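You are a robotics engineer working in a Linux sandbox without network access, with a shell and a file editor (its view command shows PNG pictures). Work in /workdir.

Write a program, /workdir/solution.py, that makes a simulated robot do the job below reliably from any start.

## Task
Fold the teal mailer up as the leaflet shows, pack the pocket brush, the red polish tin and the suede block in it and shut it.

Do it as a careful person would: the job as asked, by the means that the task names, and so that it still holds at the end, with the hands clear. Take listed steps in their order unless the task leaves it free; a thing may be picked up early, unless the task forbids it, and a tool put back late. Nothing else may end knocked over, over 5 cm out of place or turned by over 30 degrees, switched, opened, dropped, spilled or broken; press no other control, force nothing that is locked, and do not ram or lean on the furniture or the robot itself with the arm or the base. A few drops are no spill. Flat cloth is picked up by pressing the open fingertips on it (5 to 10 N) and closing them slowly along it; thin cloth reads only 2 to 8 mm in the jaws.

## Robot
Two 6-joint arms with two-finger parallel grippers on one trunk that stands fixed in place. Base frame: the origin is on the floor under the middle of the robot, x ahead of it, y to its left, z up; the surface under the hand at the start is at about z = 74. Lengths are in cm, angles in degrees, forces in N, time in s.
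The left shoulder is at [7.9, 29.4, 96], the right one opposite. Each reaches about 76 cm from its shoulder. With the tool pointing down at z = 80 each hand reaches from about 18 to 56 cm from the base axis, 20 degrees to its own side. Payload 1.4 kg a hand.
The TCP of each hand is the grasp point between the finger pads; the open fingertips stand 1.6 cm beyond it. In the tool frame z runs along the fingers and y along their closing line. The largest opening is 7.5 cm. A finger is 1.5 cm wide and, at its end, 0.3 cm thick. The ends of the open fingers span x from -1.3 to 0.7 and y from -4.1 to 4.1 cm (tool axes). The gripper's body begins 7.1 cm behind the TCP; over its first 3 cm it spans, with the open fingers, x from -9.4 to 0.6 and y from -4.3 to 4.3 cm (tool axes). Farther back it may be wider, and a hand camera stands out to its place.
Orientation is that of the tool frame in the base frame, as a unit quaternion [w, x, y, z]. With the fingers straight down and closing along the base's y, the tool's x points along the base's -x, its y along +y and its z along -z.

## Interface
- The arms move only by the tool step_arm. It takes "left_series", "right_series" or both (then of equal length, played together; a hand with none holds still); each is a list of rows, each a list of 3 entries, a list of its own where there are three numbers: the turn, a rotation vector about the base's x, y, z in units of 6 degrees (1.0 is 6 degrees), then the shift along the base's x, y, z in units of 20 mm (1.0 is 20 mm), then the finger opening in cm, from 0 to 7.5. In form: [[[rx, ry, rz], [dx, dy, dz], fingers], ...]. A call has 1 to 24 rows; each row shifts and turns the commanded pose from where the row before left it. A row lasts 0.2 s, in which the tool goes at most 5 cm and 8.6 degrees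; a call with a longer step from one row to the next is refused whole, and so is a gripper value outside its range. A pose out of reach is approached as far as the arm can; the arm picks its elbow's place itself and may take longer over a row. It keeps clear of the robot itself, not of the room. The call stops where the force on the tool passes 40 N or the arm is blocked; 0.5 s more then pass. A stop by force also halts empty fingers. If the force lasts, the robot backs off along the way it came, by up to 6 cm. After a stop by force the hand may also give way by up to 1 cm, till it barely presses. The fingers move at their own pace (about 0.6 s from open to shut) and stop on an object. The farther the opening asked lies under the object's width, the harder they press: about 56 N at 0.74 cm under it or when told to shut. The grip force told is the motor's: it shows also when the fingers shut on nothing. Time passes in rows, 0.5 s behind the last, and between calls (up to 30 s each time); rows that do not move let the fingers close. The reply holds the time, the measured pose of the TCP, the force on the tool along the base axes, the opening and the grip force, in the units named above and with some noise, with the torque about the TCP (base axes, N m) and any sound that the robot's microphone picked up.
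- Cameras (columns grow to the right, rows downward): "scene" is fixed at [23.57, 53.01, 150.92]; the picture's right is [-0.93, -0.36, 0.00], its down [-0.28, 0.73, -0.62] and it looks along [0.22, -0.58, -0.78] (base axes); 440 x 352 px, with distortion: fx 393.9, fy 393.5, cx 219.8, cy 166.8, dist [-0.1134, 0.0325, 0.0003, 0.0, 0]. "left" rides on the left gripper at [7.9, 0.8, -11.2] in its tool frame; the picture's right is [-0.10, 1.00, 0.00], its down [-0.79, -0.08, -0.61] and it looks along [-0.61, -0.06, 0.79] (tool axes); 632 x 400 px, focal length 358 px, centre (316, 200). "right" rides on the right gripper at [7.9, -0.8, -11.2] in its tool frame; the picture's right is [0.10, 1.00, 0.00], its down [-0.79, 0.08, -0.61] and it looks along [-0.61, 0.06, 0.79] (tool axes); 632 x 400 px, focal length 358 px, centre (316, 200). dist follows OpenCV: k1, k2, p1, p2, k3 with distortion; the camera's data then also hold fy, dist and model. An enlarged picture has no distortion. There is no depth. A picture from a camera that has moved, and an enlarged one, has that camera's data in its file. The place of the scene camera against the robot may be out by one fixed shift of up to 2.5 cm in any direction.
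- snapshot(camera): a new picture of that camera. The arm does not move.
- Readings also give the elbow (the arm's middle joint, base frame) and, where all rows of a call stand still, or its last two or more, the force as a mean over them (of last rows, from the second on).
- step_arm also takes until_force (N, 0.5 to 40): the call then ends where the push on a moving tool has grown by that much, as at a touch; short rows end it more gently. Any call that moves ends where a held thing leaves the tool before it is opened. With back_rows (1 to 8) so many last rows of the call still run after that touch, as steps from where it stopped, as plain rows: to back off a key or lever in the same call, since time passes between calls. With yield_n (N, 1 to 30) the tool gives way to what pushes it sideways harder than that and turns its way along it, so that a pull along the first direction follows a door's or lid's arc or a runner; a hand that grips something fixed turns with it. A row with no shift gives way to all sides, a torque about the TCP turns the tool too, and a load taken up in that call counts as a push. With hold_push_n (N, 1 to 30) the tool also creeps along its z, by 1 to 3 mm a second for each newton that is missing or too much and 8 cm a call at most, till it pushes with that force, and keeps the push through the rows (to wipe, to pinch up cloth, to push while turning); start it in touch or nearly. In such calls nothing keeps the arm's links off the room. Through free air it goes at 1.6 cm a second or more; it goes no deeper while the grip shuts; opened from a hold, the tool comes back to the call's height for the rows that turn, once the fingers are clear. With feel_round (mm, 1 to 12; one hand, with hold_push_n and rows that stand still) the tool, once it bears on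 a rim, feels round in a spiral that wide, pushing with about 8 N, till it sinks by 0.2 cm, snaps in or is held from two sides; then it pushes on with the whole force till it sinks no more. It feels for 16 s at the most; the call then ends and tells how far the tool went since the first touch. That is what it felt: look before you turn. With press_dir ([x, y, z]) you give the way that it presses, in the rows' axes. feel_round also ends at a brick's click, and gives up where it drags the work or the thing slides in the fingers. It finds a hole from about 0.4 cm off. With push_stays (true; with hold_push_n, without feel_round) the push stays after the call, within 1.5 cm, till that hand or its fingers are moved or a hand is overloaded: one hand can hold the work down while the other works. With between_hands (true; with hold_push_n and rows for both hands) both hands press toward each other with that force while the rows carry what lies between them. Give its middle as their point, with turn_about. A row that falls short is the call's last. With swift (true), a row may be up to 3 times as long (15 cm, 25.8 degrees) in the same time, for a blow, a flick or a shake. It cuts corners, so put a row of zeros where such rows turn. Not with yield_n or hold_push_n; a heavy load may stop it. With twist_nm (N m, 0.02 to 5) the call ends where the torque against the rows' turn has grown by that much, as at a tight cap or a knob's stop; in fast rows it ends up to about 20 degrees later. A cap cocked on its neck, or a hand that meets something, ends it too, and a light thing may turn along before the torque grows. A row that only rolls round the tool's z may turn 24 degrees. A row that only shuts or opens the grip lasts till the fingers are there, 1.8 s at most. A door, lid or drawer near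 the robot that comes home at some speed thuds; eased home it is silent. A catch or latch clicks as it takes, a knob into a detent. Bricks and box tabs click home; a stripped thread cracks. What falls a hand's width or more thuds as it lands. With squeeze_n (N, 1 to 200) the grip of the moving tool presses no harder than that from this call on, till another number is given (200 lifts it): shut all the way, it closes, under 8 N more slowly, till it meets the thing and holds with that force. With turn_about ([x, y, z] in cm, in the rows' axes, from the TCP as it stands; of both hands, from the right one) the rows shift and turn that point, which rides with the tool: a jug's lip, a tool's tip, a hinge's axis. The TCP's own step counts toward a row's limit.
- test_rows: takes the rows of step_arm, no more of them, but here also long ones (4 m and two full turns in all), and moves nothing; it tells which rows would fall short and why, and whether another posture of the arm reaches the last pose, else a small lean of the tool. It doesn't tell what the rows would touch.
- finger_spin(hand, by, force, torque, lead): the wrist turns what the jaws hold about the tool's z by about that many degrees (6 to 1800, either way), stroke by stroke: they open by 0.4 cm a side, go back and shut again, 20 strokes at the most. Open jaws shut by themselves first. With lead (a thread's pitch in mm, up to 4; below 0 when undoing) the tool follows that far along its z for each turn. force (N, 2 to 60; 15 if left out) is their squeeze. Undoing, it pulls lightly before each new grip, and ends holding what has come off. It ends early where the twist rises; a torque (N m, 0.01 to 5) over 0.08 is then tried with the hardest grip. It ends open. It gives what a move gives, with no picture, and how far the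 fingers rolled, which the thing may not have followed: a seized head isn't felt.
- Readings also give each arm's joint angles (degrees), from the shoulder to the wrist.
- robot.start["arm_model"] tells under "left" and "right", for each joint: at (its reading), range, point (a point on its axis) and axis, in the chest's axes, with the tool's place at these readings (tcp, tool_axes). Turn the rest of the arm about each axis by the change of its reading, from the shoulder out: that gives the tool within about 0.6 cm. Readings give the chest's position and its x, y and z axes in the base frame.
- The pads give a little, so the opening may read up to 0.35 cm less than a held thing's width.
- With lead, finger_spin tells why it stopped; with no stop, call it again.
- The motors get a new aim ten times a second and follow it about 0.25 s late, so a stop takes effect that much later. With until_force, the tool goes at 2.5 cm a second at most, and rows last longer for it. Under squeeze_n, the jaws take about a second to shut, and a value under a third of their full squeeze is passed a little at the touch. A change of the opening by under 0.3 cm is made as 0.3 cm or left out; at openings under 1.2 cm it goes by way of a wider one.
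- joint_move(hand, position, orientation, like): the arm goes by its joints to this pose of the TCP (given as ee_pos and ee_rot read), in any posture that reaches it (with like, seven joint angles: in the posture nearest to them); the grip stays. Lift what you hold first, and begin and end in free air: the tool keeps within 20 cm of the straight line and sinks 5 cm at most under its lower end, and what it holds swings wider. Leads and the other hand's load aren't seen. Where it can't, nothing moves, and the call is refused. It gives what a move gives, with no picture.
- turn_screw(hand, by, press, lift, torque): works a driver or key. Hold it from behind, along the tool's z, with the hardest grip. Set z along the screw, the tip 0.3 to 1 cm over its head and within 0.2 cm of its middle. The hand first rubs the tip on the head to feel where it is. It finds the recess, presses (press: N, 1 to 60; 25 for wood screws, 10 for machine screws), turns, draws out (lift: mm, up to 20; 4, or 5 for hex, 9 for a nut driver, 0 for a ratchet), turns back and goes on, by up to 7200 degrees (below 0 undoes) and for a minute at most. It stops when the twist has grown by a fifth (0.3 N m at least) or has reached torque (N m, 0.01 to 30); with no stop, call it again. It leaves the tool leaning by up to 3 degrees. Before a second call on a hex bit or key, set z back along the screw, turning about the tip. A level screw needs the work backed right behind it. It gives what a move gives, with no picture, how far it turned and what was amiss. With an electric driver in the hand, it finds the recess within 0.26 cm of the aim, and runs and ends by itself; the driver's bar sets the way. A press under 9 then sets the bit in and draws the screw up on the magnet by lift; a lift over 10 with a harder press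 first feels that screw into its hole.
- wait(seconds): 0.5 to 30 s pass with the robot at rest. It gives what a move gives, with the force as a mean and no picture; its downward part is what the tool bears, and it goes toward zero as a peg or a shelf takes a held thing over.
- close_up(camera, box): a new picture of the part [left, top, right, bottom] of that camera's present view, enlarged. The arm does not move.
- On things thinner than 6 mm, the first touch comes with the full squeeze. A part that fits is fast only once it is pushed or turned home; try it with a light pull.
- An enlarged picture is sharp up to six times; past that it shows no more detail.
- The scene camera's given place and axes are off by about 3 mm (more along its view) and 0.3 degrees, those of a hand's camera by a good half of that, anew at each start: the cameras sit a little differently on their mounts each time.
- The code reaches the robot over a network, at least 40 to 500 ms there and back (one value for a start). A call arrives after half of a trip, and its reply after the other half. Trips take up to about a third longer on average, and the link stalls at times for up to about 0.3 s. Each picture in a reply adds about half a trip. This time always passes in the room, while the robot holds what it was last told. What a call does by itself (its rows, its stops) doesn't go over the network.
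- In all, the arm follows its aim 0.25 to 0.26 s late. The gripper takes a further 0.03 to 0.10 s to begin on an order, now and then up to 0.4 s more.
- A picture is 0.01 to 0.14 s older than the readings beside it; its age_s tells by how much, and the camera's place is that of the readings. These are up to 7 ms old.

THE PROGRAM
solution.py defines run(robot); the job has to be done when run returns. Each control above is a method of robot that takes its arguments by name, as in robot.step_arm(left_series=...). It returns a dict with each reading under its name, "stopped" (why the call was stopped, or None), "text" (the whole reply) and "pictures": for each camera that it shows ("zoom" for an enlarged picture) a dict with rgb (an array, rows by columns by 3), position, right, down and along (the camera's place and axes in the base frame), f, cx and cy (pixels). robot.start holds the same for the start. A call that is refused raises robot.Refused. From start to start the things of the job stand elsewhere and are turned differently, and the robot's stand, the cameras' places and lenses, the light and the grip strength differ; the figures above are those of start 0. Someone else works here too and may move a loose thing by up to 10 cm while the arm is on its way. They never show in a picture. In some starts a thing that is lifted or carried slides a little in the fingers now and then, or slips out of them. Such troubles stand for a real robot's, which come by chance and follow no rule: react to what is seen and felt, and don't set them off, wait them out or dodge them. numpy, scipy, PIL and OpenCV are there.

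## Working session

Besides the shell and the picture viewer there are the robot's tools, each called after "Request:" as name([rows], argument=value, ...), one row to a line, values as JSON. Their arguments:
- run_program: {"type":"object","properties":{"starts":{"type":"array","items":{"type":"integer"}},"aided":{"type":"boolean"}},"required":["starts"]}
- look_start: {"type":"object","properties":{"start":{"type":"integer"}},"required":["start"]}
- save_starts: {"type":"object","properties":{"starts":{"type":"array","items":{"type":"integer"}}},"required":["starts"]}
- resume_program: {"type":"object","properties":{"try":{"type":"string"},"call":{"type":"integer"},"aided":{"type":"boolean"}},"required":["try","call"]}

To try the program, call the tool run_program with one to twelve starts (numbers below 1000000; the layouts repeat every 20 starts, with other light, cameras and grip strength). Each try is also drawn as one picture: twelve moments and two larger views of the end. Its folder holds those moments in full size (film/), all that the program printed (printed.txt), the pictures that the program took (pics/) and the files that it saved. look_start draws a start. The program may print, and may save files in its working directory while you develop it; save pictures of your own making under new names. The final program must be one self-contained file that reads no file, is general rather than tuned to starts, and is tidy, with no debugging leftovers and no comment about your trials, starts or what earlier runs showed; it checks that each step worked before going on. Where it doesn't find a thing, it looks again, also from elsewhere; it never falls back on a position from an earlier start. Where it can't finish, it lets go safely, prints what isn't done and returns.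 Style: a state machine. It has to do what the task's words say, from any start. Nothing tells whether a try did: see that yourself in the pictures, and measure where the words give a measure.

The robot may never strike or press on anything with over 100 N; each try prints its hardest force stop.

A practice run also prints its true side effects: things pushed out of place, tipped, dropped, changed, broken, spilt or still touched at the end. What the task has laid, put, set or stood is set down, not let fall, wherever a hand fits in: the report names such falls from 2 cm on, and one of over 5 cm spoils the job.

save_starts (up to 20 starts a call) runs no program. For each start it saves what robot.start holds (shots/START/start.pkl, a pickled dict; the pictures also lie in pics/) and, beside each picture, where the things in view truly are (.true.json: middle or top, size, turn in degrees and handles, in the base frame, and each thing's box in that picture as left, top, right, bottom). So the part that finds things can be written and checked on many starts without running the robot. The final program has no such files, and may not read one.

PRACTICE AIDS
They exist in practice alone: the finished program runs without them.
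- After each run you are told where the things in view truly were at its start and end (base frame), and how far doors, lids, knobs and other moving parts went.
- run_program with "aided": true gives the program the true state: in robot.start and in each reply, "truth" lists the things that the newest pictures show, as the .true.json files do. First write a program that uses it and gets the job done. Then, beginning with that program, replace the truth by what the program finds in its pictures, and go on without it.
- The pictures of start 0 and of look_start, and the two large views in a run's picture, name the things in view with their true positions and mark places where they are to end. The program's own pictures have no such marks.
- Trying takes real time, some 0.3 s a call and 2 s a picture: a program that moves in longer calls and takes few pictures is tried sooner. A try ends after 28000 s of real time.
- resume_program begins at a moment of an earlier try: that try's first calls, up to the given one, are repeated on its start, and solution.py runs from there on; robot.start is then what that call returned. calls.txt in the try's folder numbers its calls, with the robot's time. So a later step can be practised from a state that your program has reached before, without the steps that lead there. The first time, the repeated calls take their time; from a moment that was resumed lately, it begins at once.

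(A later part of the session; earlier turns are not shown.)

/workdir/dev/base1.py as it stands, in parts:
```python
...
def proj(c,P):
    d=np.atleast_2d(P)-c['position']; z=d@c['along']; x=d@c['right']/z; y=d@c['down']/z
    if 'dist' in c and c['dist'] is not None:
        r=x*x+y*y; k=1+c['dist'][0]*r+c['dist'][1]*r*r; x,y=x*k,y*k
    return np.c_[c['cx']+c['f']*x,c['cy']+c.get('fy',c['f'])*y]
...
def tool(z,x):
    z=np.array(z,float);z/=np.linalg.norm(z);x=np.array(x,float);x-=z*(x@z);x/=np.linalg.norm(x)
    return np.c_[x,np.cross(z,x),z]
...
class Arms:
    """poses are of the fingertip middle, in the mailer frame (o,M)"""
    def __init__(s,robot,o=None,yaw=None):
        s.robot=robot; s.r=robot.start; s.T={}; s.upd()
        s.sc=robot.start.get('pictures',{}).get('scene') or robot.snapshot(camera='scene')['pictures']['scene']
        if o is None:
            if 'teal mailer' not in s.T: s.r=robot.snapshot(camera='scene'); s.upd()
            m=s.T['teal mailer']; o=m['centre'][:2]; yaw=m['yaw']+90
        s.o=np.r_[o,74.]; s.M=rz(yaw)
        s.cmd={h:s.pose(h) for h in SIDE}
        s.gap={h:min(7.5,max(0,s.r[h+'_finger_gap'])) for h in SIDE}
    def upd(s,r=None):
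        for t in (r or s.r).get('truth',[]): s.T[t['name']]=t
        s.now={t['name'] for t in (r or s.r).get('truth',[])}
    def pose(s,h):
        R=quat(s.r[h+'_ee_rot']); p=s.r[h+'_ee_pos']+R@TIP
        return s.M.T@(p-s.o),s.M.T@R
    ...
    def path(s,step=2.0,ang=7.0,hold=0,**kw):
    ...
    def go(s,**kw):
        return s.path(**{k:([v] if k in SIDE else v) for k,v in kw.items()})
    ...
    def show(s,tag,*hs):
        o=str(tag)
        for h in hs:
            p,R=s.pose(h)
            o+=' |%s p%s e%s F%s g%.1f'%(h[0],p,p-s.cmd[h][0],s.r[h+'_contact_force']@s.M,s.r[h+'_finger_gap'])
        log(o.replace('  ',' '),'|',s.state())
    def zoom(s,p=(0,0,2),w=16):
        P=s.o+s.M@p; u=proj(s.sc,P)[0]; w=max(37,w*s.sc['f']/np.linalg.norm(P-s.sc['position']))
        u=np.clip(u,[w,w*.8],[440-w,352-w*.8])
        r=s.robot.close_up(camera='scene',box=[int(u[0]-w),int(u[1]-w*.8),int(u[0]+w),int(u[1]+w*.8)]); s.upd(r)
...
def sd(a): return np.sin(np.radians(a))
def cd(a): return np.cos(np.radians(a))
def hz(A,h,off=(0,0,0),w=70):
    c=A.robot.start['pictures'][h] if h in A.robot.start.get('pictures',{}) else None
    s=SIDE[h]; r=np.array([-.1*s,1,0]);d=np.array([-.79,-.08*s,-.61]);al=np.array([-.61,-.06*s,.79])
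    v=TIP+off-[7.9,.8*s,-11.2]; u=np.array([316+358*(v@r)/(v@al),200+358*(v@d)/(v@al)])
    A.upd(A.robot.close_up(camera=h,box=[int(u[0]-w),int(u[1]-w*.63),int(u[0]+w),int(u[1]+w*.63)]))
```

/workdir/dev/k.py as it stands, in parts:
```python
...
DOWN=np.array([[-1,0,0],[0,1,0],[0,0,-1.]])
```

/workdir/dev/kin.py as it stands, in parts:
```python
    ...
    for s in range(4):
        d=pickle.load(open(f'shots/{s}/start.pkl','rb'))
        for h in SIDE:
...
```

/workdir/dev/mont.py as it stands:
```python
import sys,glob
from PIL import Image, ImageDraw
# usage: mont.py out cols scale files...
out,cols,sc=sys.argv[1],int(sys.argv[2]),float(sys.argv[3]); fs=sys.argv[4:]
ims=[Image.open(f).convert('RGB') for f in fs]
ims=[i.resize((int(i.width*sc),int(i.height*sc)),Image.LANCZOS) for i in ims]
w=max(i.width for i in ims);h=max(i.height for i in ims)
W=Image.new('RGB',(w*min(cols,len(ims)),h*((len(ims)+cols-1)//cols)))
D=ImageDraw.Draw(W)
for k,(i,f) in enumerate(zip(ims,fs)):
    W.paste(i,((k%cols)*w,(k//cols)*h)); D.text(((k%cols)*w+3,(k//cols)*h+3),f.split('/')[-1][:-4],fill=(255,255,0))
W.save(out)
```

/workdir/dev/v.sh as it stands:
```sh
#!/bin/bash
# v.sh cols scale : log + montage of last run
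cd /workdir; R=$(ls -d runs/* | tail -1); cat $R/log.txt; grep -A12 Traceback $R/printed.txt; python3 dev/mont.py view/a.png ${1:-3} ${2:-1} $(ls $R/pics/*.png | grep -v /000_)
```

```bash
/workdir/dev/v.sh 4 .65
```

```text
hold |l p[0.2 1.7 0.7] e[ 0.2 -0.3 3.5] F[-9.5 2.6 10.5] g0.0 | M [0.  0.  0.1] y-22 t0 
tilt0 |r p[ -2.2 -16.9  0.1] e[0.3 0. 0.8] F[-1.3 -1.5 8.2] g6.1 | M [0.  0.  0.1] y-22 t0 
push |r p[ -2.7 -15.2  0.1] e[-0.2 -0.9 0.2] F[-2.5 -4.1 3.8] g6.0 | M [0.  0.  0.1] y-22 t0 
0.6 |r p[ -2.6 -14.4  0.5] e[-0.1 -0.4 -0. ] F[-1.6 -2.2 1.4] g6.1 | M [0.  0.  0.1] y-22 t0 
1.2 |r p[ -2.6 -14.3  0.7] e[-0.1 -0.5 -0.4] F[-0.1 -0.7 -0.4] g6.1 | M [0.  0.  0.1] y-22 t0 
2.2 |r p[ -2.8 -14.  1.4] e[-0.3 -0.6 -0.7] F[ 1.5 -0.6 -4.3] g6.1 | M [0.  0.  0.1] y-22 t0 
off | M [0.  0.  0.1] y-22 t0 
tilt12 |r p[ -2.3 -17.8  0.4] e[0.2 0.2 1. ] F[-0.7 -0.4 9.2] g4.0 | M [0.  0.  0.1] y-22 t0 
push |r p[ -2.8 -16.2  0.4] e[-0.3 -0.9 0.1] F[-2.9 -5.8 4.9] g4.1 | M [0.  0.  0.1] y-22 t0 
0.6 |r p[ -3. -16.3  0.4] e[-0.5 -1.2 -0.4] F[-0.5 -3.1 -0.9] g4.1 | M [0.  0.  0.1] y-22 t0 
1.2 |r p[ -2.9 -15.6  0.8] e[-0.4 -0.7 -0.6] F[ 0.1 -1. -2.6] g4.0 | M [0.  0.  0.1] y-22 t0 
2.2 |r p[ -2.8 -15.1  1.8] e[-0.3 -0.7 -0.6] F[ 0.9 -1.4 -2. ] g4.0 | M [0.  0.  0.1] y-22 t0 
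off | M [0.  0.  0.1] y-22 t0 
tilt25 |r p[ -2.3 -18.5  0.8] e[0.2 0.1 1.1] F[-3.1 -4.7 14.9] g3.0 | M [0.  0.  0.1] y-22 t0 
push |r p[ -2.4 -18.1  0.7] e[ 0.1 -2.2 0.1] F[ 1.8 -11.  13.6] g3.1 | M [0.  0.  0.1] y-22 t0 
0.6 |r p[ -2.7 -16.  1.3] e[-0.2 -0.3 0. ] F[-1.6 -1.  2.8] g3.0 | M [0.  0.  0.1] y-22 t0 
1.2 |r p[ -2.7 -15.7  1.4] e[-0.2 -0.3 -0.4] F[-1.9 -1.5 -0.4] g3.0 | M [0.  0.  0.1] y-22 t0 
2.2 |r p[ -2.8 -15.5  2.2] e[-0.3 -0.4 -0.6] F[-0.4 -0.5 -3.2] g3.0 | M [0.  0.  0.1] y-22 t0 
off | M [0.  0.  0.1] y-22 t0 
tilt45 |r p[ -2.5 -19.1  0.9] e[0. 0.2 1.2] F[-2.4 -7.5 14. ] g2.0 | M [0.  0.  0.1] y-22 t0 
push |r p[ -2.6 -17.4  1.1] e[-0.1 -0.8 0.3] F[ 2.9 -10.4  7.8] g2.0 | M [0.3 0.7 0.1] y-24 t0 
0.6 |r p[ -2.5 -17.3  1.1] e[-0. -1. -0.2] F[ 3.3 -10.5  3.9] g2.1 | M [0.3 0.7 0.1] y-24 t0 
1.2 |r p[ -2.5 -17.3  1.2] e[-0. -1.2 -0.7] F[ 4.3 -7.9 -2.4] g2.1 | M [0.3 0.7 0.1] y-24 t0 
2.2 |r p[ -2.5 -17.2  1.6] e[-0. -1.5 -1.4] F[ 5.1 -7.1 -4. ] g2.1 | M [0.3 0.7 0.1] y-24 t0 RIW=2 RWT=2
off | M [0.3 0.7 0.1] y-24 t0 RIW=1 RWT=1
tilt60 |r p[ -3. -18.7  1.1] e[-0.5 0.1 1.2] F[-2.5 -3.6 9. ] g2.0 | M [0.3 0.7 0.1] y-24 t0 RIW=1 RWT=1
push |r p[ -3.5 -16.6  1.3] e[-1. -0.5 0.4] F[ 1.4 -9.5 3.1] g2.0 | M [0.8 1.7 0.1] y-27 t0 RIW=1 RWT=1
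0.6 |r p[ -3.6 -16.4  1.4] e[-1.1 -0.6 -0.1] F[-0.1 -9.9 0.8] g2.1 | M [0.9 1.9 0.1] y-27 t0 RIW=1 RWT=1
1.2 |r p[ -3.5 -16.4  1.4] e[-1. -0.8 -0.7] F[-0.5 -7.6 -1.6] g2.1 | M [0.9 1.9 0.1] y-27 t0 RIW=1 RWT=1
2.2 |r p[ -3.3 -15.6  2.5] e[-0.8 -0.4 -0.6] F[ 1.6 -0.7 -2. ] g2.0 | M [0.9 1.9 0.1] y-27 t0 
off | M [0.9 1.9 0.1] y-27 t0 
tilt15 |r p[ -2.6 -17.8  0.1] e[-0.1 0.3 1.1] F[-1. -3.1 12.1] g0.0 | M [0.9 1.8 0.1] y-27 t0 
push |r p[ -2.8 -17.2  0.1] e[-0.3 -1.8 0.2] F[-2.3 -7.3 7.5] g0.0 | M [0.9 1.8 0.1] y-27 t0 
0.6 |r p[ -3.1 -16.5  0.2] e[-0.6 -1.3 -0.3] F[-2. -4.7 1.1] g0.0 | M [0.9 1.8 0.1] y-27 t0 
1.2 |r p[ -3.5 -16.4  0.3] e[-1. -1.5 -0.8] F[-0.3 -2. -1.5] g0.0 | M [0.9 1.8 0.1] y-27 t0 
2.2 |r p[ -3.1 -15.  1.5] e[-0.6 -0.5 -0.6] F[ 0.6 -0.7 -0.5] g0.0 | M [0.9 1.8 0.1] y-27 t0 
off | M [0.9 1.8 0.1] y-27 t0 
```

View /workdir/view/a.png

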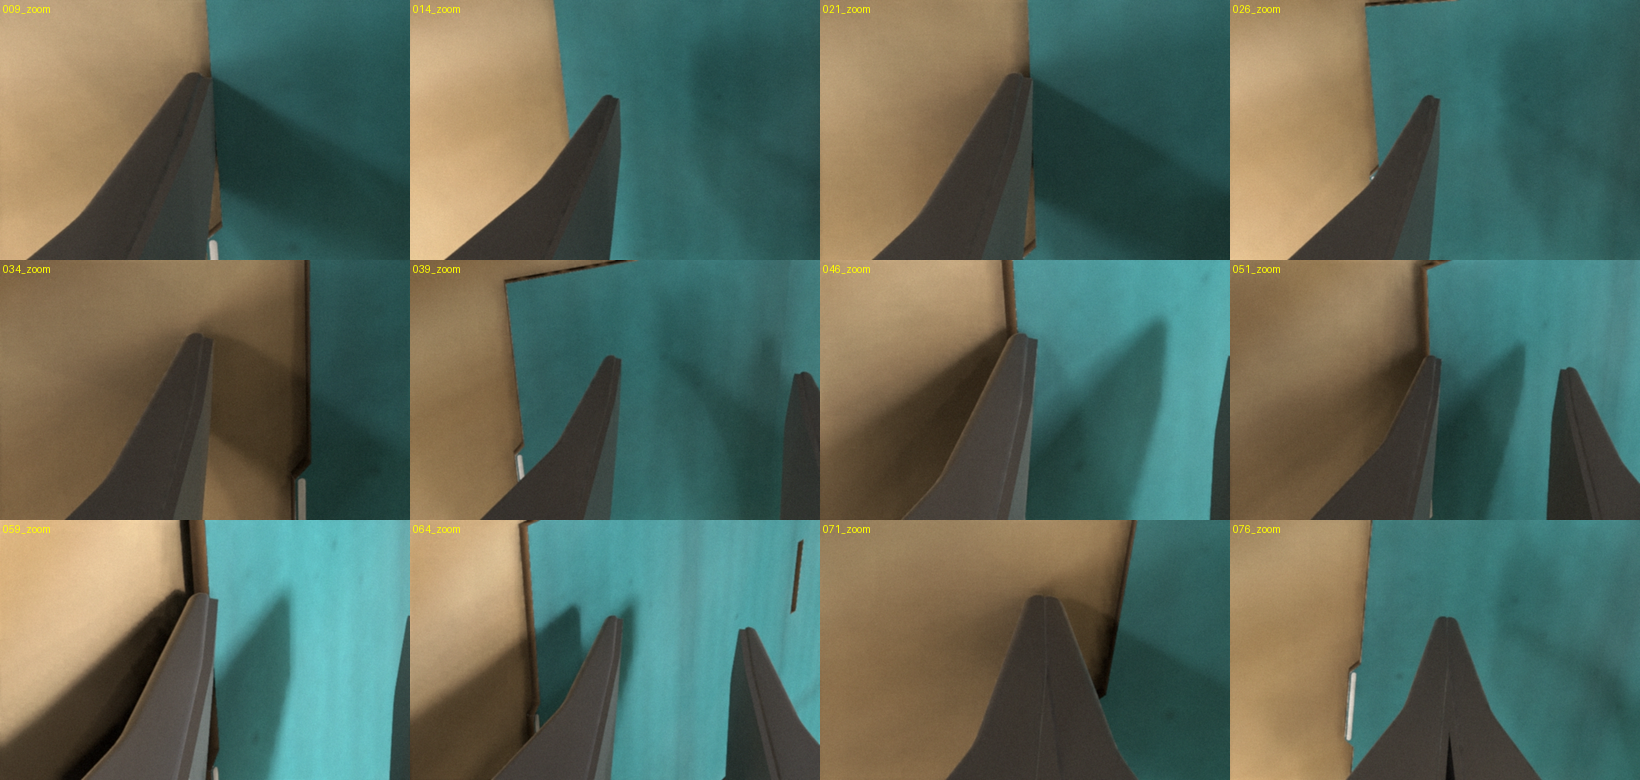

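```bash
cd /workdir; cat > dev/e3.py <<'EOF'
def run(robot):
    A=Arms(robot)
    RL=tool([0,-.5,-1],[-1,0,0])
    A.go(left=([-2,2,6],RL,0),right=([0,-22,12],DOWN,2)); A.go(left=([-2,2,-3.2],),step=1); A.show('hold','left')
    for tilt,g in ((45,2),):
        R=tool([0,sd(tilt),-cd(tilt)],[-1,0,0])
        off=R[:,1]*g/2
        e=(A.M.T@(A.T['teal mailer']['centre']-A.o))[1]-18.76
        A.go(right=(np.array([-2.2,e-1.2,3])+off,R,g)); A.go(right=(np.array([-2.2,e-1.2,-1])+off,),step=.7); A.show('tilt%d'%tilt,'right')
        z=A.pose('right')[0][2]-off[2]-.15
        A.go(right=(np.array([-2.2,e-1.2,z])+off,))
        A.go(right=(np.array([-2.2,e+1.5,z])+off,),step=.3); A.show('push','right')
        for dz in (1.2,2,2.6,3.2,3.8,4.5,5.5):
            A.go(right=(np.array([-2.2,e+1.5+dz*.4,z+dz])+off,),step=.2); A.show(dz,'right')
            if dz in (2,3.2,4.5): hz(A,'right',(0,-g/2,0),90)
        for b,z in ((-12,5.5),(-10,5),(-8,4.5),(-7,4.5),(-9,4.5),(-11,4.5),(-13,4.5),(-17,4.5),(-22,4.5)):
            A.go(right=(np.array([-2.2,b,z])+off,),step=.5); A.show(b,'right')
            if b in (-7,-22): A.zoom((0,-8,2))
        for i in range(3):
            A.r=robot.wait(seconds=10); A.upd(); A.show('wait')
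EOF
cat dev/k.py dev/base1.py dev/e3.py > solution.py
```

```text
(no output)
```

Request:
run_program(starts=[9], aided=true)

```text
start 9: the program ran to its end; ended at 78 s after 30 calls; force stops 0; side effects: care box is still touched; picture: runs/009_start9/film.png
truly, at the start (base frame, cm): teal mailer middle [41.1, -4.5, 74.1], turned -112.0 degrees; pocket brush middle [53.4, 19.4, 75.0], turned -10.0 degrees; teal mailer inside top [41.5, -4.6, 74.2], turned -112.0 degrees; red polish tin middle [65.1, -39.6, 74.9], turned 12.0 degrees; suede block middle [43.8, -28.6, 74.9], turned 52.0 degrees; teal mailer front wall middle [34.3, -1.7, 74.1], turned to 0.0 degrees (shut 90.0, open 0.0); teal mailer right inner wall middle [34.9, -19.5, 74.1], turned to -0.0 degrees (shut 90.0, open 0.0); teal mailer left front ear middle [38.2, 7.5, 74.1], turned to -0.0 degrees (shut 90.0, open 0.0); teal mailer right wall top middle [36.0, -17.0, 74.1], turned to -0.0 degrees (shut 90.0, open 0.0); teal mailer right outer wall middle [37.0, -14.4, 74.1], turned to -0.0 degrees (shut 90.0, open 0.0); teal mailer right front ear middle [30.6, -10.9, 74.1], turned to -0.0 degrees (shut 90.0, open 0.0); teal mailer right back ear middle [44.1, -16.4, 74.1], turned to 0.0 degrees (shut 90.0, open 0.0); teal mailer left outer wall middle [45.2, 5.4, 74.1], turned to -0.0 degrees (shut 90.0, open 0.0); teal mailer left wall top middle [46.3, 8.0, 74.1], turned to -0.0 degrees (shut 90.0, open 0.0); teal mailer right lid wing middle [51.4, -18.6, 74.1], turned to 0.0 degrees (shut 90.0, open 0.0); teal mailer left inner wall middle [47.3, 10.6, 74.1], turned to -0.0 degrees (shut 90.0, open 0.0)
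truly, at the end (base frame, cm): teal mailer middle [41.3, -4.3, 74.1], turned -113.0 degrees; pocket brush middle [53.4, 19.4, 75.0], turned -10.0 degrees; teal mailer inside top [41.7, -4.5, 74.2], turned -113.0 degrees; red polish tin middle [65.1, -39.6, 74.9], turned 12.0 degrees; suede block middle [43.8, -28.6, 74.9], turned 52.0 degrees; teal mailer front wall middle [34.5, -1.4, 74.1], turned to 0.0 degrees (shut 90.0, open 0.0); teal mailer right inner wall middle [35.3, -18.6, 75.9], turned to 45.7 degrees (shut 90.0, open 0.0); teal mailer back wall middle [48.2, -7.2, 74.1], turned to 0.0 degrees (shut 90.0, open 0.0); teal mailer left outer wall middle [45.5, 5.6, 74.1], turned to 0.0 degrees (shut 90.0, open 0.0); teal mailer left front ear middle [38.5, 7.7, 74.1], turned to 0.0 degrees (shut 90.0, open 0.0); teal mailer right wall top middle [36.1, -16.8, 74.1], turned to -0.7 degrees (shut 90.0, open 0.0); teal mailer right outer wall middle [37.2, -14.2, 74.1], turned to 0.1 degrees (shut 90.0, open 0.0); teal mailer left wall top middle [46.6, 8.2, 74.1], turned to -0.0 degrees (shut 90.0, open 0.0); teal mailer left back ear middle [51.9, 2.0, 74.1], turned to 0.0 degrees (shut 90.0, open 0.0); teal mailer right front ear middle [30.8, -10.6, 74.1], turned to 0.0 degrees (shut 90.0, open 0.0); teal mailer right back ear middle [44.2, -16.3, 74.1], turned to 0.0 degrees (shut 90.0, open 0.0)
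truly, parts that move: teal mailer front wall turns from 90 (shut) to 0 (open) degrees: 0 at the start, 0 to 0 on the way, 0 at the end; teal mailer right inner wall turns from 90 (shut) to 0 (open) degrees: -0 at the start, -0 to 113.8 on the way, 45.7 at the end; teal mailer left front ear turns from 90 (shut) to 0 (open) degrees: -0 at the start, -0 to -0 on the way, 0 at the end; teal mailer right wall top turns from 90 (shut) to 0 (open) degrees: -0 at the start, -0.8 to 12.1 on the way, -0.7 at the end; teal mailer right outer wall turns from 90 (shut) to 0 (open) degrees: -0 at the start, -0 to 1 on the way, 0.1 at the end; teal mailer right front ear turns from 90 (shut) to 0 (open) degrees: -0 at the start, -0 to -0 on the way, 0 at the end; teal mailer right back ear turns from 90 (shut) to 0 (open) degrees: 0 at the start, 0 to 0 on the way, 0 at the end; teal mailer left outer wall turns from 90 (shut) to 0 (open) degrees: -0 at the start, -0 to -0 on the way, 0 at the end
```

```bash
/workdir/dev/v.sh 3 .75
```

```text
hold |l p[-1.7 1.7 0.7] e[ 0.3 -0.3 3.9] F[-9.  3.3 12.5] g0.0 | M [0.  0.  0.1] y-22 t0 
tilt45 |r p[ -2.2 -19.2  0.9] e[-0.  0.1 1.2] F[-2.8 -6.3 12.8] g2.0 | M [0.  0.  0.1] y-22 t0 
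push |r p[ -2.2 -18.  1.1] e[ 0. -1.4 0.3] F[ 1.7 -16.9 11.6] g2.1 | M [0.  0.  0.1] y-22 t0 
1.2 |r p[ -2.1 -17.6  1.2] e[ 0.1 -1.6 -0.8] F[ 2. -11.6  0.7] g2.1 | M [0.1 0.3 0.1] y-23 t0 
2 |r p[ -2.1 -17.6  1.2] e[ 0.1 -1.8 -1.5] F[ 1.3 -8.2 -3. ] g2.1 | M [0.1 0.3 0.1] y-23 t0 
2.6 |r p[ -2.2 -17.5  1.6] e[ 0. -2. -1.8] F[-0.9 -7.1 -0.1] g2.1 | M [0.1 0.3 0.1] y-23 t0 RIW=2 RWT=2
3.2 |r p[ -2.2 -17.4  2.2] e[ 0. -2.1 -1.8] F[ 3.4 -9.7 -2.2] g2.1 | M [0.1 0.3 0.1] y-23 t0 RIW=6 RWT=5
3.8 |r p[ -2.2 -17.2  2.9] e[ 0. -2.2 -1.7] F[ 1. -9.1 0. ] g2.1 | M [0.1 0.3 0.1] y-23 t0 RIW=10 RWT=8
4.5 |r p[ -2.2 -16.8  3.7] e[ 0. -2.1 -1.6] F[ 1.3 -10.7 -0.7] g2.1 | M [0.1 0.3 0.1] y-23 t0 RIW=16 RWT=12
5.5 |r p[ -2.2 -15.4  5.5] e[ 0. -1. -0.8] F[ 0.7 -3.6 0.3] g2.0 | M [0.1 0.3 0.1] y-23 t0 RIW=43 RWT=11
-12 |r p[ -2.3 -11.4  6.5] e[-0.1 -0.1 0.3] F[-2.9 -3.3 2.8] g2.0 | M [0.1 0.3 0.1] y-23 t0 RIW=93 RWT=10
-10 |r p[-2.4 -9.6 5.9] e[-0.2 -0.3 0.2] F[-4.5 -3.3 3.1] g2.0 | M [0.1 0.3 0.1] y-23 t0 RIW=114 RWT=9
-8 |r p[-2.5 -7.6 5.3] e[-0.3 -0.3 0.1] F[-1.8 -2.2 2.2] g2.0 | M [0.1 0.3 0.1] y-23 t0 RIW=61 ROW=1
-7 |r p[-2.4 -6.6 5.3] e[-0.2 -0.3 0.1] F[-2.7 -1.4 1.4] g2.0 | M [0.1 0.3 0.1] y-23 t0 RIW=61 ROW=1
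-9 |r p[-1.9 -8.2 4.9] e[ 0.3 0. -0.3] F[ 0.5 1.7 -2.3] g2.0 | M [0.1 0.3 0.1] y-23 t0 RIW=61 ROW=1
-11 |r p[ -2.1 -10.2  4.8] e[ 0.1 0.1 -0.4] F[ 2.8 3.1 -4. ] g2.0 | M [0.1 0.3 0.1] y-23 t0 RIW=61 ROW=1
-13 |r p[ -2.2 -12.1  4.9] e[ 0.  0.2 -0.3] F[ 2.2 1.1 -3.3] g2.0 | M [0.1 0.3 0.1] y-23 t0 RIW=61 ROW=1
-17 |r p[ -2.2 -16.1  4.9] e[ 0.  0.2 -0.3] F[ 4.1 2.2 -4.5] g2.0 | M [0.1 0.3 0.1] y-23 t0 RIW=45 RWT=-1
-22 |r p[ -2.6 -21.2  4.7] e[-0.4 0.1 -0.5] F[ 0.7 1.8 -1.9] g2.0 | M [0.1 0.3 0.1] y-23 t0 RIW=46 RWT=-1
wait | M [0.1 0.3 0.1] y-23 t0 RIW=46 RWT=-1
wait | M [0.1 0.3 0.1] y-23 t0 RIW=46 RWT=-1
wait | M [0.1 0.3 0.1] y-23 t0 RIW=46 RWT=-1
```

View /workdir/view/a.png

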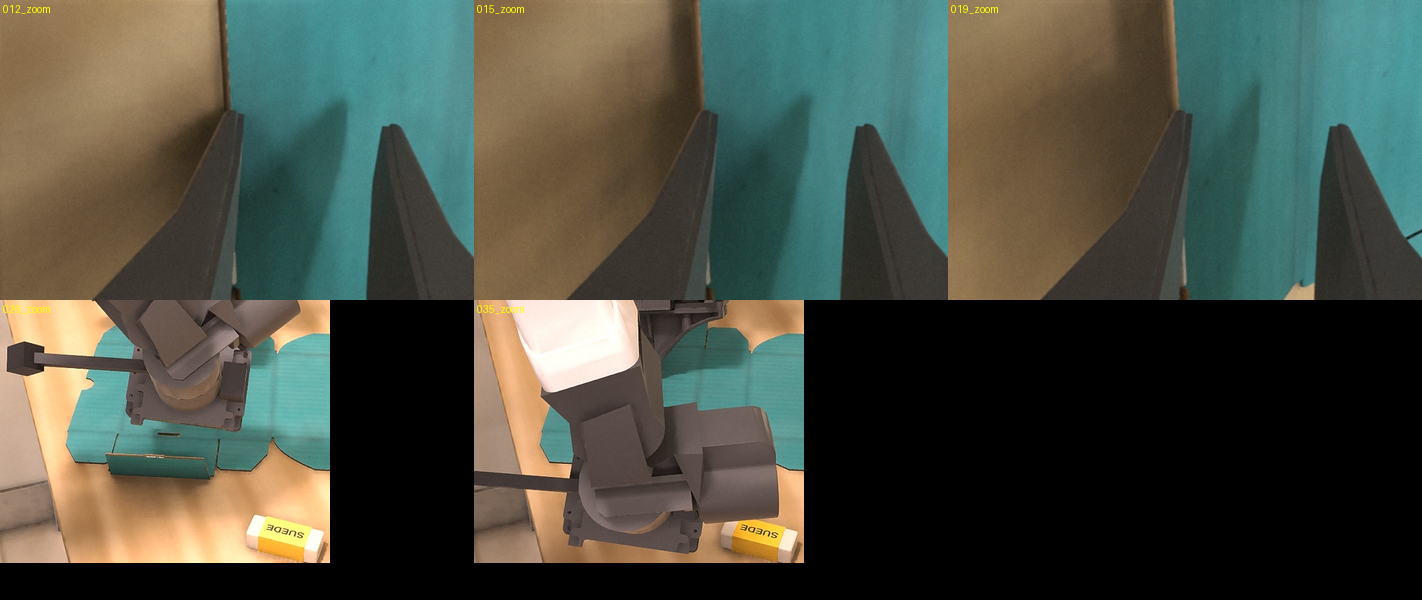

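```bash
cd /workdir; cat > dev/e3.py <<'EOF'
def run(robot):
    A=Arms(robot)
    RL=tool([0,-.5,-1],[-1,0,0])
    A.go(left=([-2,4,6],RL,0),right=([0,-22,12],DOWN,2)); A.go(left=([-2,4,-3.2],),step=1); A.show('hold','left')
    tilt,g=45,2
    R=tool([0,sd(tilt),-cd(tilt)],[-1,0,0])
    off=R[:,1]*g/2
    e=-18.76
    A.go(right=(np.array([-2.2,e-1.2,3])+off,R,g)); A.go(right=(np.array([-2.2,e-1.2,-1])+off,),step=.7)
    z=A.pose('right')[0][2]-off[2]-.15
    A.go(right=(np.array([-2.2,e-1.2,z])+off,))
    A.go(right=(np.array([-2.2,e+1.5,z])+off,),step=.3)
    A.go(right=(np.array([-2.2,e+1.5+5.5*.4,z+5.5])+off,),step=.2); A.show('lift','right')
    A.go(right=(np.array([-2.2,-22,6])+off,),step=.7); A.show('free')
    R=tool([0,sd(62),-cd(62)],[-1,0,0])
    A.go(right=([-2.2,-22,2],R,0))
    def arc(t,r=3.6): return np.array([-2.2,-13.6-r*cd(t)-.3*sd(t),.6+r*sd(t)-.3*cd(t)])
    A.go(right=(arc(12),),step=.5); A.show('in','right')
    last=12
    for t in (60,90,120,150,180):
        A.path(right=[(arc(u),) for u in list(range(last,t,12))+[t]],step=.5); A.show(('fold',t),'right')
        last=int(A.T['teal mailer right inner wall']['now']*.4)
        last=max(last-10,12)
        A.path(right=[(arc(u),) for u in list(range(t,last,-12))+[last]],step=.8); A.show('back')
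    A.r=robot.wait(seconds=20); A.upd(); A.show('wait')
    A.go(right=([-2.2,-24,8],));A.zoom((0,-8,2))
EOF
cat dev/k.py dev/base1.py dev/e3.py > solution.py
```

```text
(no output)
```

Request:
run_program(starts=[9], aided=true)

```text
start 9: the program ran to its end; ended at 90 s after 25 calls; force stops 0; side effects: care box is still touched; picture: runs/010_start9/film.png
truly, at the start (base frame, cm): teal mailer middle [41.1, -4.5, 74.1], turned -112.0 degrees; pocket brush middle [53.4, 19.4, 75.0], turned -10.0 degrees; teal mailer inside top [41.5, -4.6, 74.2], turned -112.0 degrees; red polish tin middle [65.1, -39.6, 74.9], turned 12.0 degrees; suede block middle [43.8, -28.6, 74.9], turned 52.0 degrees; teal mailer front wall middle [34.3, -1.7, 74.1], turned to 0.0 degrees (shut 90.0, open 0.0); teal mailer right inner wall middle [34.9, -19.5, 74.1], turned to -0.0 degrees (shut 90.0, open 0.0); teal mailer left front ear middle [38.2, 7.5, 74.1], turned to -0.0 degrees (shut 90.0, open 0.0); teal mailer right wall top middle [36.0, -17.0, 74.1], turned to -0.0 degrees (shut 90.0, open 0.0); teal mailer right outer wall middle [37.0, -14.4, 74.1], turned to -0.0 degrees (shut 90.0, open 0.0); teal mailer right front ear middle [30.6, -10.9, 74.1], turned to -0.0 degrees (shut 90.0, open 0.0); teal mailer right back ear middle [44.1, -16.4, 74.1], turned to 0.0 degrees (shut 90.0, open 0.0); teal mailer left outer wall middle [45.2, 5.4, 74.1], turned to -0.0 degrees (shut 90.0, open 0.0); teal mailer left wall top middle [46.3, 8.0, 74.1], turned to -0.0 degrees (shut 90.0, open 0.0); teal mailer right lid wing middle [51.4, -18.6, 74.1], turned to 0.0 degrees (shut 90.0, open 0.0); teal mailer left inner wall middle [47.3, 10.6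, 74.1], turned to -0.0 degrees (shut 90.0, open 0.0)
truly, at the end (base frame, cm): teal mailer middle [41.7, -3.9, 74.1], turned -112.0 degrees; pocket brush middle [53.4, 19.4, 75.0], turned -10.0 degrees; teal mailer inside top [42.1, -4.1, 74.2], turned -112.0 degrees; red polish tin middle [65.1, -39.6, 74.9], turned 12.0 degrees; suede block middle [43.8, -28.6, 74.9], turned 52.0 degrees; teal mailer front wall middle [34.8, -1.1, 74.1], turned to 0.0 degrees (shut 90.0, open 0.0); teal mailer left outer wall middle [45.8, 6.0, 74.1], turned to 0.0 degrees (shut 90.0, open 0.0); teal mailer left front ear middle [38.7, 8.0, 74.1], turned to 0.0 degrees (shut 90.0, open 0.0); teal mailer back wall middle [48.6, -6.8, 74.1], turned to -0.0 degrees (shut 90.0, open 0.0); teal mailer right inner wall middle [35.5, -19.0, 74.5], turned to 11.7 degrees (shut 90.0, open 0.0); teal mailer left wall top middle [46.8, 8.6, 74.1], turned to -0.0 degrees (shut 90.0, open 0.0); teal mailer left back ear middle [52.2, 2.5, 74.1], turned to 0.0 degrees (shut 90.0, open 0.0); teal mailer right wall top middle [36.6, -16.4, 74.1], turned to -1.6 degrees (shut 90.0, open 0.0); teal mailer left inner wall middle [47.9, 11.2, 74.1], turned to -0.0 degrees (shut 90.0, open 0.0); teal mailer right outer wall middle [37.6, -13.8, 74.1], turned to 0.1 degrees (shut 90.0, open 0.0); teal mailer right front ear middle [31.2, -10.3, 74.1], turned to 0.0 degrees (shut 90.0, open 0.0)
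truly, parts that move: teal mailer front wall turns from 90 (shut) to 0 (open) degrees: 0 at the start, 0 to 0 on the way, 0 at the end; teal mailer right inner wall turns from 90 (shut) to 0 (open) degrees: -0 at the start, -0 to 37.9 on the way, 11.7 at the end; teal mailer left front ear turns from 90 (shut) to 0 (open) degrees: -0 at the start, -0 to -0 on the way, 0 at the end; teal mailer right wall top turns from 90 (shut) to 0 (open) degrees: -0 at the start, -5.6 to 12.1 on the way, -1.6 at the end; teal mailer right outer wall turns from 90 (shut) to 0 (open) degrees: -0 at the start, -0 to 0.5 on the way, 0.1 at the end; teal mailer right front ear turns from 90 (shut) to 0 (open) degrees: -0 at the start, -0 to -0 on the way, 0 at the end; teal mailer right back ear turns from 90 (shut) to 0 (open) degrees: 0 at the start, 0 to 0 on the way, 0 at the end; teal mailer left outer wall turns from 90 (shut) to 0 (open) degrees: -0 at the start, -0 to -0 on the way, 0 at the end
```

```bash
/workdir/dev/v.sh 3 .75
```

```text
hold |l p[-1.7 3.7 0.7] e[ 0.3 -0.3 3.9] F[-10.8  3.3 14.3] g0.0 | M [0.  0.  0.1] y-22 t0 
lift |r p[ -2.2 -15.7  5.2] e[ 0. -1.3 -1. ] F[ 1. -5.6 1.1] g2.0 | M [0.1 0.3 0.1] y-23 t0 RIW=38 RWT=12
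free | M [0.1 0.3 0.1] y-23 t0 RIW=15 RWT=-1
in |r p[ -1.7 -18.2  0.5] e[ 0.5 -1. -0.6] F[ -0.3 -13.3  3.5] g0.0 | M [0.3 0.8 0.1] y-22 t0 RIW=5 RWT=-6
('fold', 60) |r p[ -2.3 -15.7  3. ] e[-0.1 -0.1 -0.6] F[ 1.2 -0.5 -2.7] g0.0 | M [0.3 0.9 0.1] y-22 t0 RIW=12 RWT=-2
back | M [0.3 0.9 0.1] y-22 t0 RIW=10 RWT=-2
('fold', 90) |r p[ -2.3 -13.8  4. ] e[-0.1 0.1 -0.2] F[ 3. -0.1 -3.2] g0.0 | M [0.3 0.9 0.1] y-22 t0 RIW=12 RWT=-2
back | M [0.3 0.9 0.1] y-22 t0 RIW=10 RWT=-2
('fold', 120) |r p[ -2.3 -12.  4.1] e[-0.1 0.1 0.2] F[-1. -1.9 3.3] g0.0 | M [0.3 0.8 0.1] y-22 t0 RIW=12 RWT=-2
back | M [0.3 0.8 0.1] y-22 t0 RIW=10 RWT=-2
('fold', 150) |r p[ -2.2 -10.5  2.8] e[-0.  0.1 0.1] F[-0.3 -1.  4.4] g0.0 | M [0.3 0.8 0.1] y-22 t0 RIW=12 RWT=-2
back | M [0.3 0.8 0.1] y-22 t0 RIW=11 RWT=-2
('fold', 180) |r p[-2.4 -9.9 1. ] e[-0.2 0.1 0.1] F[-0.6 -2.2 4.3] g0.0 | M [0.3 0.8 0.1] y-22 t0 RIW=12 RWT=-2
back | M [0.3 0.8 0.1] y-22 t0 RIW=10 RWT=-2
wait | M [0.3 0.8 0.1] y-22 t0 RIW=10 RWT=-2
```

```bash
cd /workdir; python3 - <<'EOF'
s=open('dev/e3.py').read()
i=s.index("    A.go(right=(np.array([-2.2,-22,6])")
s=s[:i]+'''    A.go(right=(np.array([-2.2,-13,5.6])+off,),step=.4); A.show('fold','right')
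    A.go(right=(np.array([-2.2,-22,5])+off,),step=.7); A.show('free')
    R=tool([0,sd(62),-cd(62)],[-1,0,0])
    def arc(t,r=3.4): return np.array([-2.2,-13.4-r*cd(t)-.3*sd(t),.4+r*sd(t)-.3*cd(t)])
    A.go(right=([-2.2,-21,1.0],R,0))
    A.go(right=(arc(12),),step=.5); A.show('in','right')
    last=12
    for t in (60,90,120,140,160,180):
        A.path(right=[(arc(u),) for u in list(range(last,t,12))+[t]],step=.5); A.show(('fold',t),'right')
        last=int(A.T['teal mailer right inner wall']['now']*.4)
        last=max(last-10,12)
        A.path(right=[(arc(u),) for u in list(range(t,last,-12))+[last]],step=.8); A.show('back')
    A.r=robot.wait(seconds=20); A.upd(); A.show('wait')
'''
open('dev/e3.py','w').write(s)
EOF
cat dev/k.py dev/base1.py dev/e3.py > solution.py
```

```text
(no output)
```

Request:
run_program(starts=[9], aided=true)

```text
start 9: the program ran to its end; ended at 100 s after 27 calls; force stops 0; side effects: care box is still touched; picture: runs/011_start9/film.png
truly, at the start (base frame, cm): teal mailer middle [41.1, -4.5, 74.1], turned -112.0 degrees; pocket brush middle [53.4, 19.4, 75.0], turned -10.0 degrees; teal mailer inside top [41.5, -4.6, 74.2], turned -112.0 degrees; red polish tin middle [65.1, -39.6, 74.9], turned 12.0 degrees; suede block middle [43.8, -28.6, 74.9], turned 52.0 degrees; teal mailer front wall middle [34.3, -1.7, 74.1], turned to 0.0 degrees (shut 90.0, open 0.0); teal mailer right inner wall middle [34.9, -19.5, 74.1], turned to -0.0 degrees (shut 90.0, open 0.0); teal mailer left front ear middle [38.2, 7.5, 74.1], turned to -0.0 degrees (shut 90.0, open 0.0); teal mailer right wall top middle [36.0, -17.0, 74.1], turned to -0.0 degrees (shut 90.0, open 0.0); teal mailer right outer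 wall middle [37.0, -14.4, 74.1], turned to -0.0 degrees (shut 90.0, open 0.0); teal mailer right front ear middle [30.6, -10.9, 74.1], turned to -0.0 degrees (shut 90.0, open 0.0); teal mailer right back ear middle [44.1, -16.4, 74.1], turned to 0.0 degrees (shut 90.0, open 0.0); teal mailer left outer wall middle [45.2, 5.4, 74.1], turned to -0.0 degrees (shut 90.0, open 0.0); teal mailer left wall top middle [46.3, 8.0, 74.1], turned to -0.0 degrees (shut 90.0, open 0.0); teal mailer right lid wing middle [51.4, -18.6, 74.1], turned to 0.0 degrees (shut 90.0, open 0.0); teal mailer left inner wall middle [47.3, 10.6, 74.1], turned to -0.0 degrees (shut 90.0, open 0.0)
truly, at the end (base frame, cm): teal mailer middle [41.3, -4.3, 74.1], turned -113.0 degrees; pocket brush middle [53.4, 19.4, 75.0], turned -10.0 degrees; teal mailer inside top [41.7, -4.5, 74.2], turned -113.0 degrees; red polish tin middle [65.1, -39.6, 74.9], turned 12.0 degrees; suede block middle [43.8, -28.6, 74.9], turned 52.0 degrees; teal mailer right inner wall middle [35.7, -17.7, 78.4], turned to 40.0 degrees (shut 90.0, open 0.0); teal mailer right wall top middle [36.3, -16.4, 76.1], turned to -0.6 degrees (shut 90.0, open 0.0); teal mailer front wall middle [34.5, -1.4, 74.1], turned to 0.0 degrees (shut 90.0, open 0.0); teal mailer right outer wall middle [37.3, -14.0, 75.1], turned to 21.8 degrees (shut 90.0, open 0.0); teal mailer left outer wall middle [45.5, 5.6, 74.1], turned to 0.0 degrees (shut 90.0, open 0.0); teal mailer left front ear middle [38.5, 7.7, 74.1], turned to 0.0 degrees (shut 90.0, open 0.0); teal mailer right front ear middle [30.8, -10.6, 74.1], turned to 0.0 degrees (shut 90.0, open 0.0); teal mailer back wall middle [48.2, -7.2, 74.1], turned to -0.0 degrees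 (shut 90.0, open 0.0); teal mailer left wall top middle [46.6, 8.2, 74.1], turned to -0.0 degrees (shut 90.0, open 0.0); teal mailer left back ear middle [51.9, 2.0, 74.1], turned to 0.0 degrees (shut 90.0, open 0.0); teal mailer right back ear middle [44.2, -16.3, 74.1], turned to 0.0 degrees (shut 90.0, open 0.0)
truly, parts that move: teal mailer front wall turns from 90 (shut) to 0 (open) degrees: 0 at the start, 0 to 0 on the way, 0 at the end; teal mailer right inner wall turns from 90 (shut) to 0 (open) degrees: -0 at the start, -0 to 82.3 on the way, 40 at the end; teal mailer left front ear turns from 90 (shut) to 0 (open) degrees: -0 at the start, -0 to -0 on the way, 0 at the end; teal mailer right wall top turns from 90 (shut) to 0 (open) degrees: -0 at the start, -0.6 to 12.3 on the way, -0.6 at the end; teal mailer right outer wall turns from 90 (shut) to 0 (open) degrees: -0 at the start, -0 to 40.4 on the way, 21.8 at the end; teal mailer right front ear turns from 90 (shut) to 0 (open) degrees: -0 at the start, -0 to -0 on the way, 0 at the end; teal mailer right back ear turns from 90 (shut) to 0 (open) degrees: 0 at the start, 0 to 0 on the way, 0 at the end; teal mailer left outer wall turns from 90 (shut) to 0 (open) degrees: -0 at the start, -0 to -0 on the way, 0 at the end
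```

```bash
/workdir/dev/v.sh 3 .75 2>/dev/null
```

```text
hold |l p[-1.7 3.7 0.7] e[ 0.3 -0.3 3.9] F[-10.8  3.3 14.3] g0.0 | M [0.  0.  0.1] y-22 t0 
lift |r p[ -2.2 -15.6  5.2] e[ 0. -1.3 -1. ] F[ 0.7 -5.7 2.1] g2.0 | M [0.1 0.4 0.1] y-23 t0 RIW=38 RWT=12
fold |r p[ -2.2 -12.3  6.5] e[-0. -0.  0.2] F[-2.5 -2.4 2.8] g2.0 | M [0.1 0.4 0.1] y-23 t0 RIW=82 RWT=10
free | M [0.1 0.4 0.1] y-23 t0 RIW=41
in |r p[ -1.9 -16.7  0.9] e[0.3 0.1 0.1] F[-0.2 -1.7 2. ] g0.0 | M [0.1 0.4 0.1] y-23 t0 RIW=41
('fold', 60) |r p[ -2.3 -15.4  2.7] e[-0.1 -0.1 -0.5] F[ 3. -1.7 -3.7] g0.0 | M [0.1 0.4 0.1] y-23 t0 RIW=47 ROW=5 RWT=2
back | M [0.1 0.4 0.1] y-23 t0 RIW=41 ROW=1 RWT=1
('fold', 90) |r p[ -2.3 -13.9  3.3] e[-0.1 -0.2 -0.5] F[ 2.3 -2.5 -3.8] g0.0 | M [0.1 0.3 0.1] y-23 t0 RIW=65 ROW=14 RWT=7
back | M [0.1 0.3 0.1] y-23 t0 RIW=41 ROW=1 RWT=1
('fold', 120) |r p[ -2.4 -12.6  3.6] e[-0.2 -0.6 0.1] F[-0.3 -9.9 6.4] g0.0 | M [0.1 0.3 0.1] y-23 t0 RIW=41 ROW=38
back | M [0.1 0.3 0.1] y-23 t0 RIW=41 ROW=15
('fold', 140) |r p[ -2.6 -11.1  2.7] e[-0.4 -0.1 -0.1] F[-1.8 -1.8 1.6] g0.0 | M [0.1 0.3 0.1] y-23 t0 RIW=41 ROW=40
back | M [0.1 0.3 0.1] y-23 t0 RIW=40 ROW=21
('fold', 160) |r p[ -2.3 -10.5  1.7] e[-0.1 -0.2 -0.1] F[ 0.3 -3.  4. ] g0.0 | M [0.1 0.3 0.1] y-23 t0 RIW=40 ROW=37
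back | M [0.1 0.3 0.1] y-23 t0 RIW=40 ROW=21
('fold', 180) |r p[ -2.2 -10.1  0.7] e[-0. -0.1 0. ] F[-1.3 -2.3 3.2] g0.0 | M [0.1 0.3 0.1] y-23 t0 RIW=40 ROW=34
back | M [0.1 0.3 0.1] y-23 t0 RIW=40 ROW=22
wait | M [0.1 0.3 0.1] y-23 t0 RIW=40 ROW=22
```

```bash
cd /workdir
cat > dev/top.py <<'EOF'
import pickle,sys,numpy as np,cv2
sys.path.insert(0,'dev')
from e2 import proj
k=3;ims=[]
for s in range(20):
    c=pickle.load(open(f'shots/{s}/start.pkl','rb'))['pictures']['scene']
    Y,X=np.meshgrid(np.arange(60,-60,-1/k),np.arange(90,10,-1/k))
    P=np.c_[X.ravel(),Y.ravel(),np.full(X.size,74.)]
    u=proj(c,P).astype(np.float32).reshape(X.shape+(2,))-.5
    im=cv2.remap(c['rgb'],u[...,0],u[...,1],cv2.INTER_LINEAR)
    for x in range(20,90,10):
        for y in range(-50,60,10): cv2.circle(im,(int((60-y)*k),int((90-x)*k)),1 if (x,y)!=(40,0) else 3,(255,0,0),-1)
    cv2.putText(im,str(s),(3,15),0,.5,(255,255,0),2); ims.append(im)
cv2.imwrite('view/a.png',np.vstack([np.hstack(ims[i:i+5]) for i in range(0,20,5)])[...,::-1])
EOF
python3 dev/top.py
```

```text
(no output)
```

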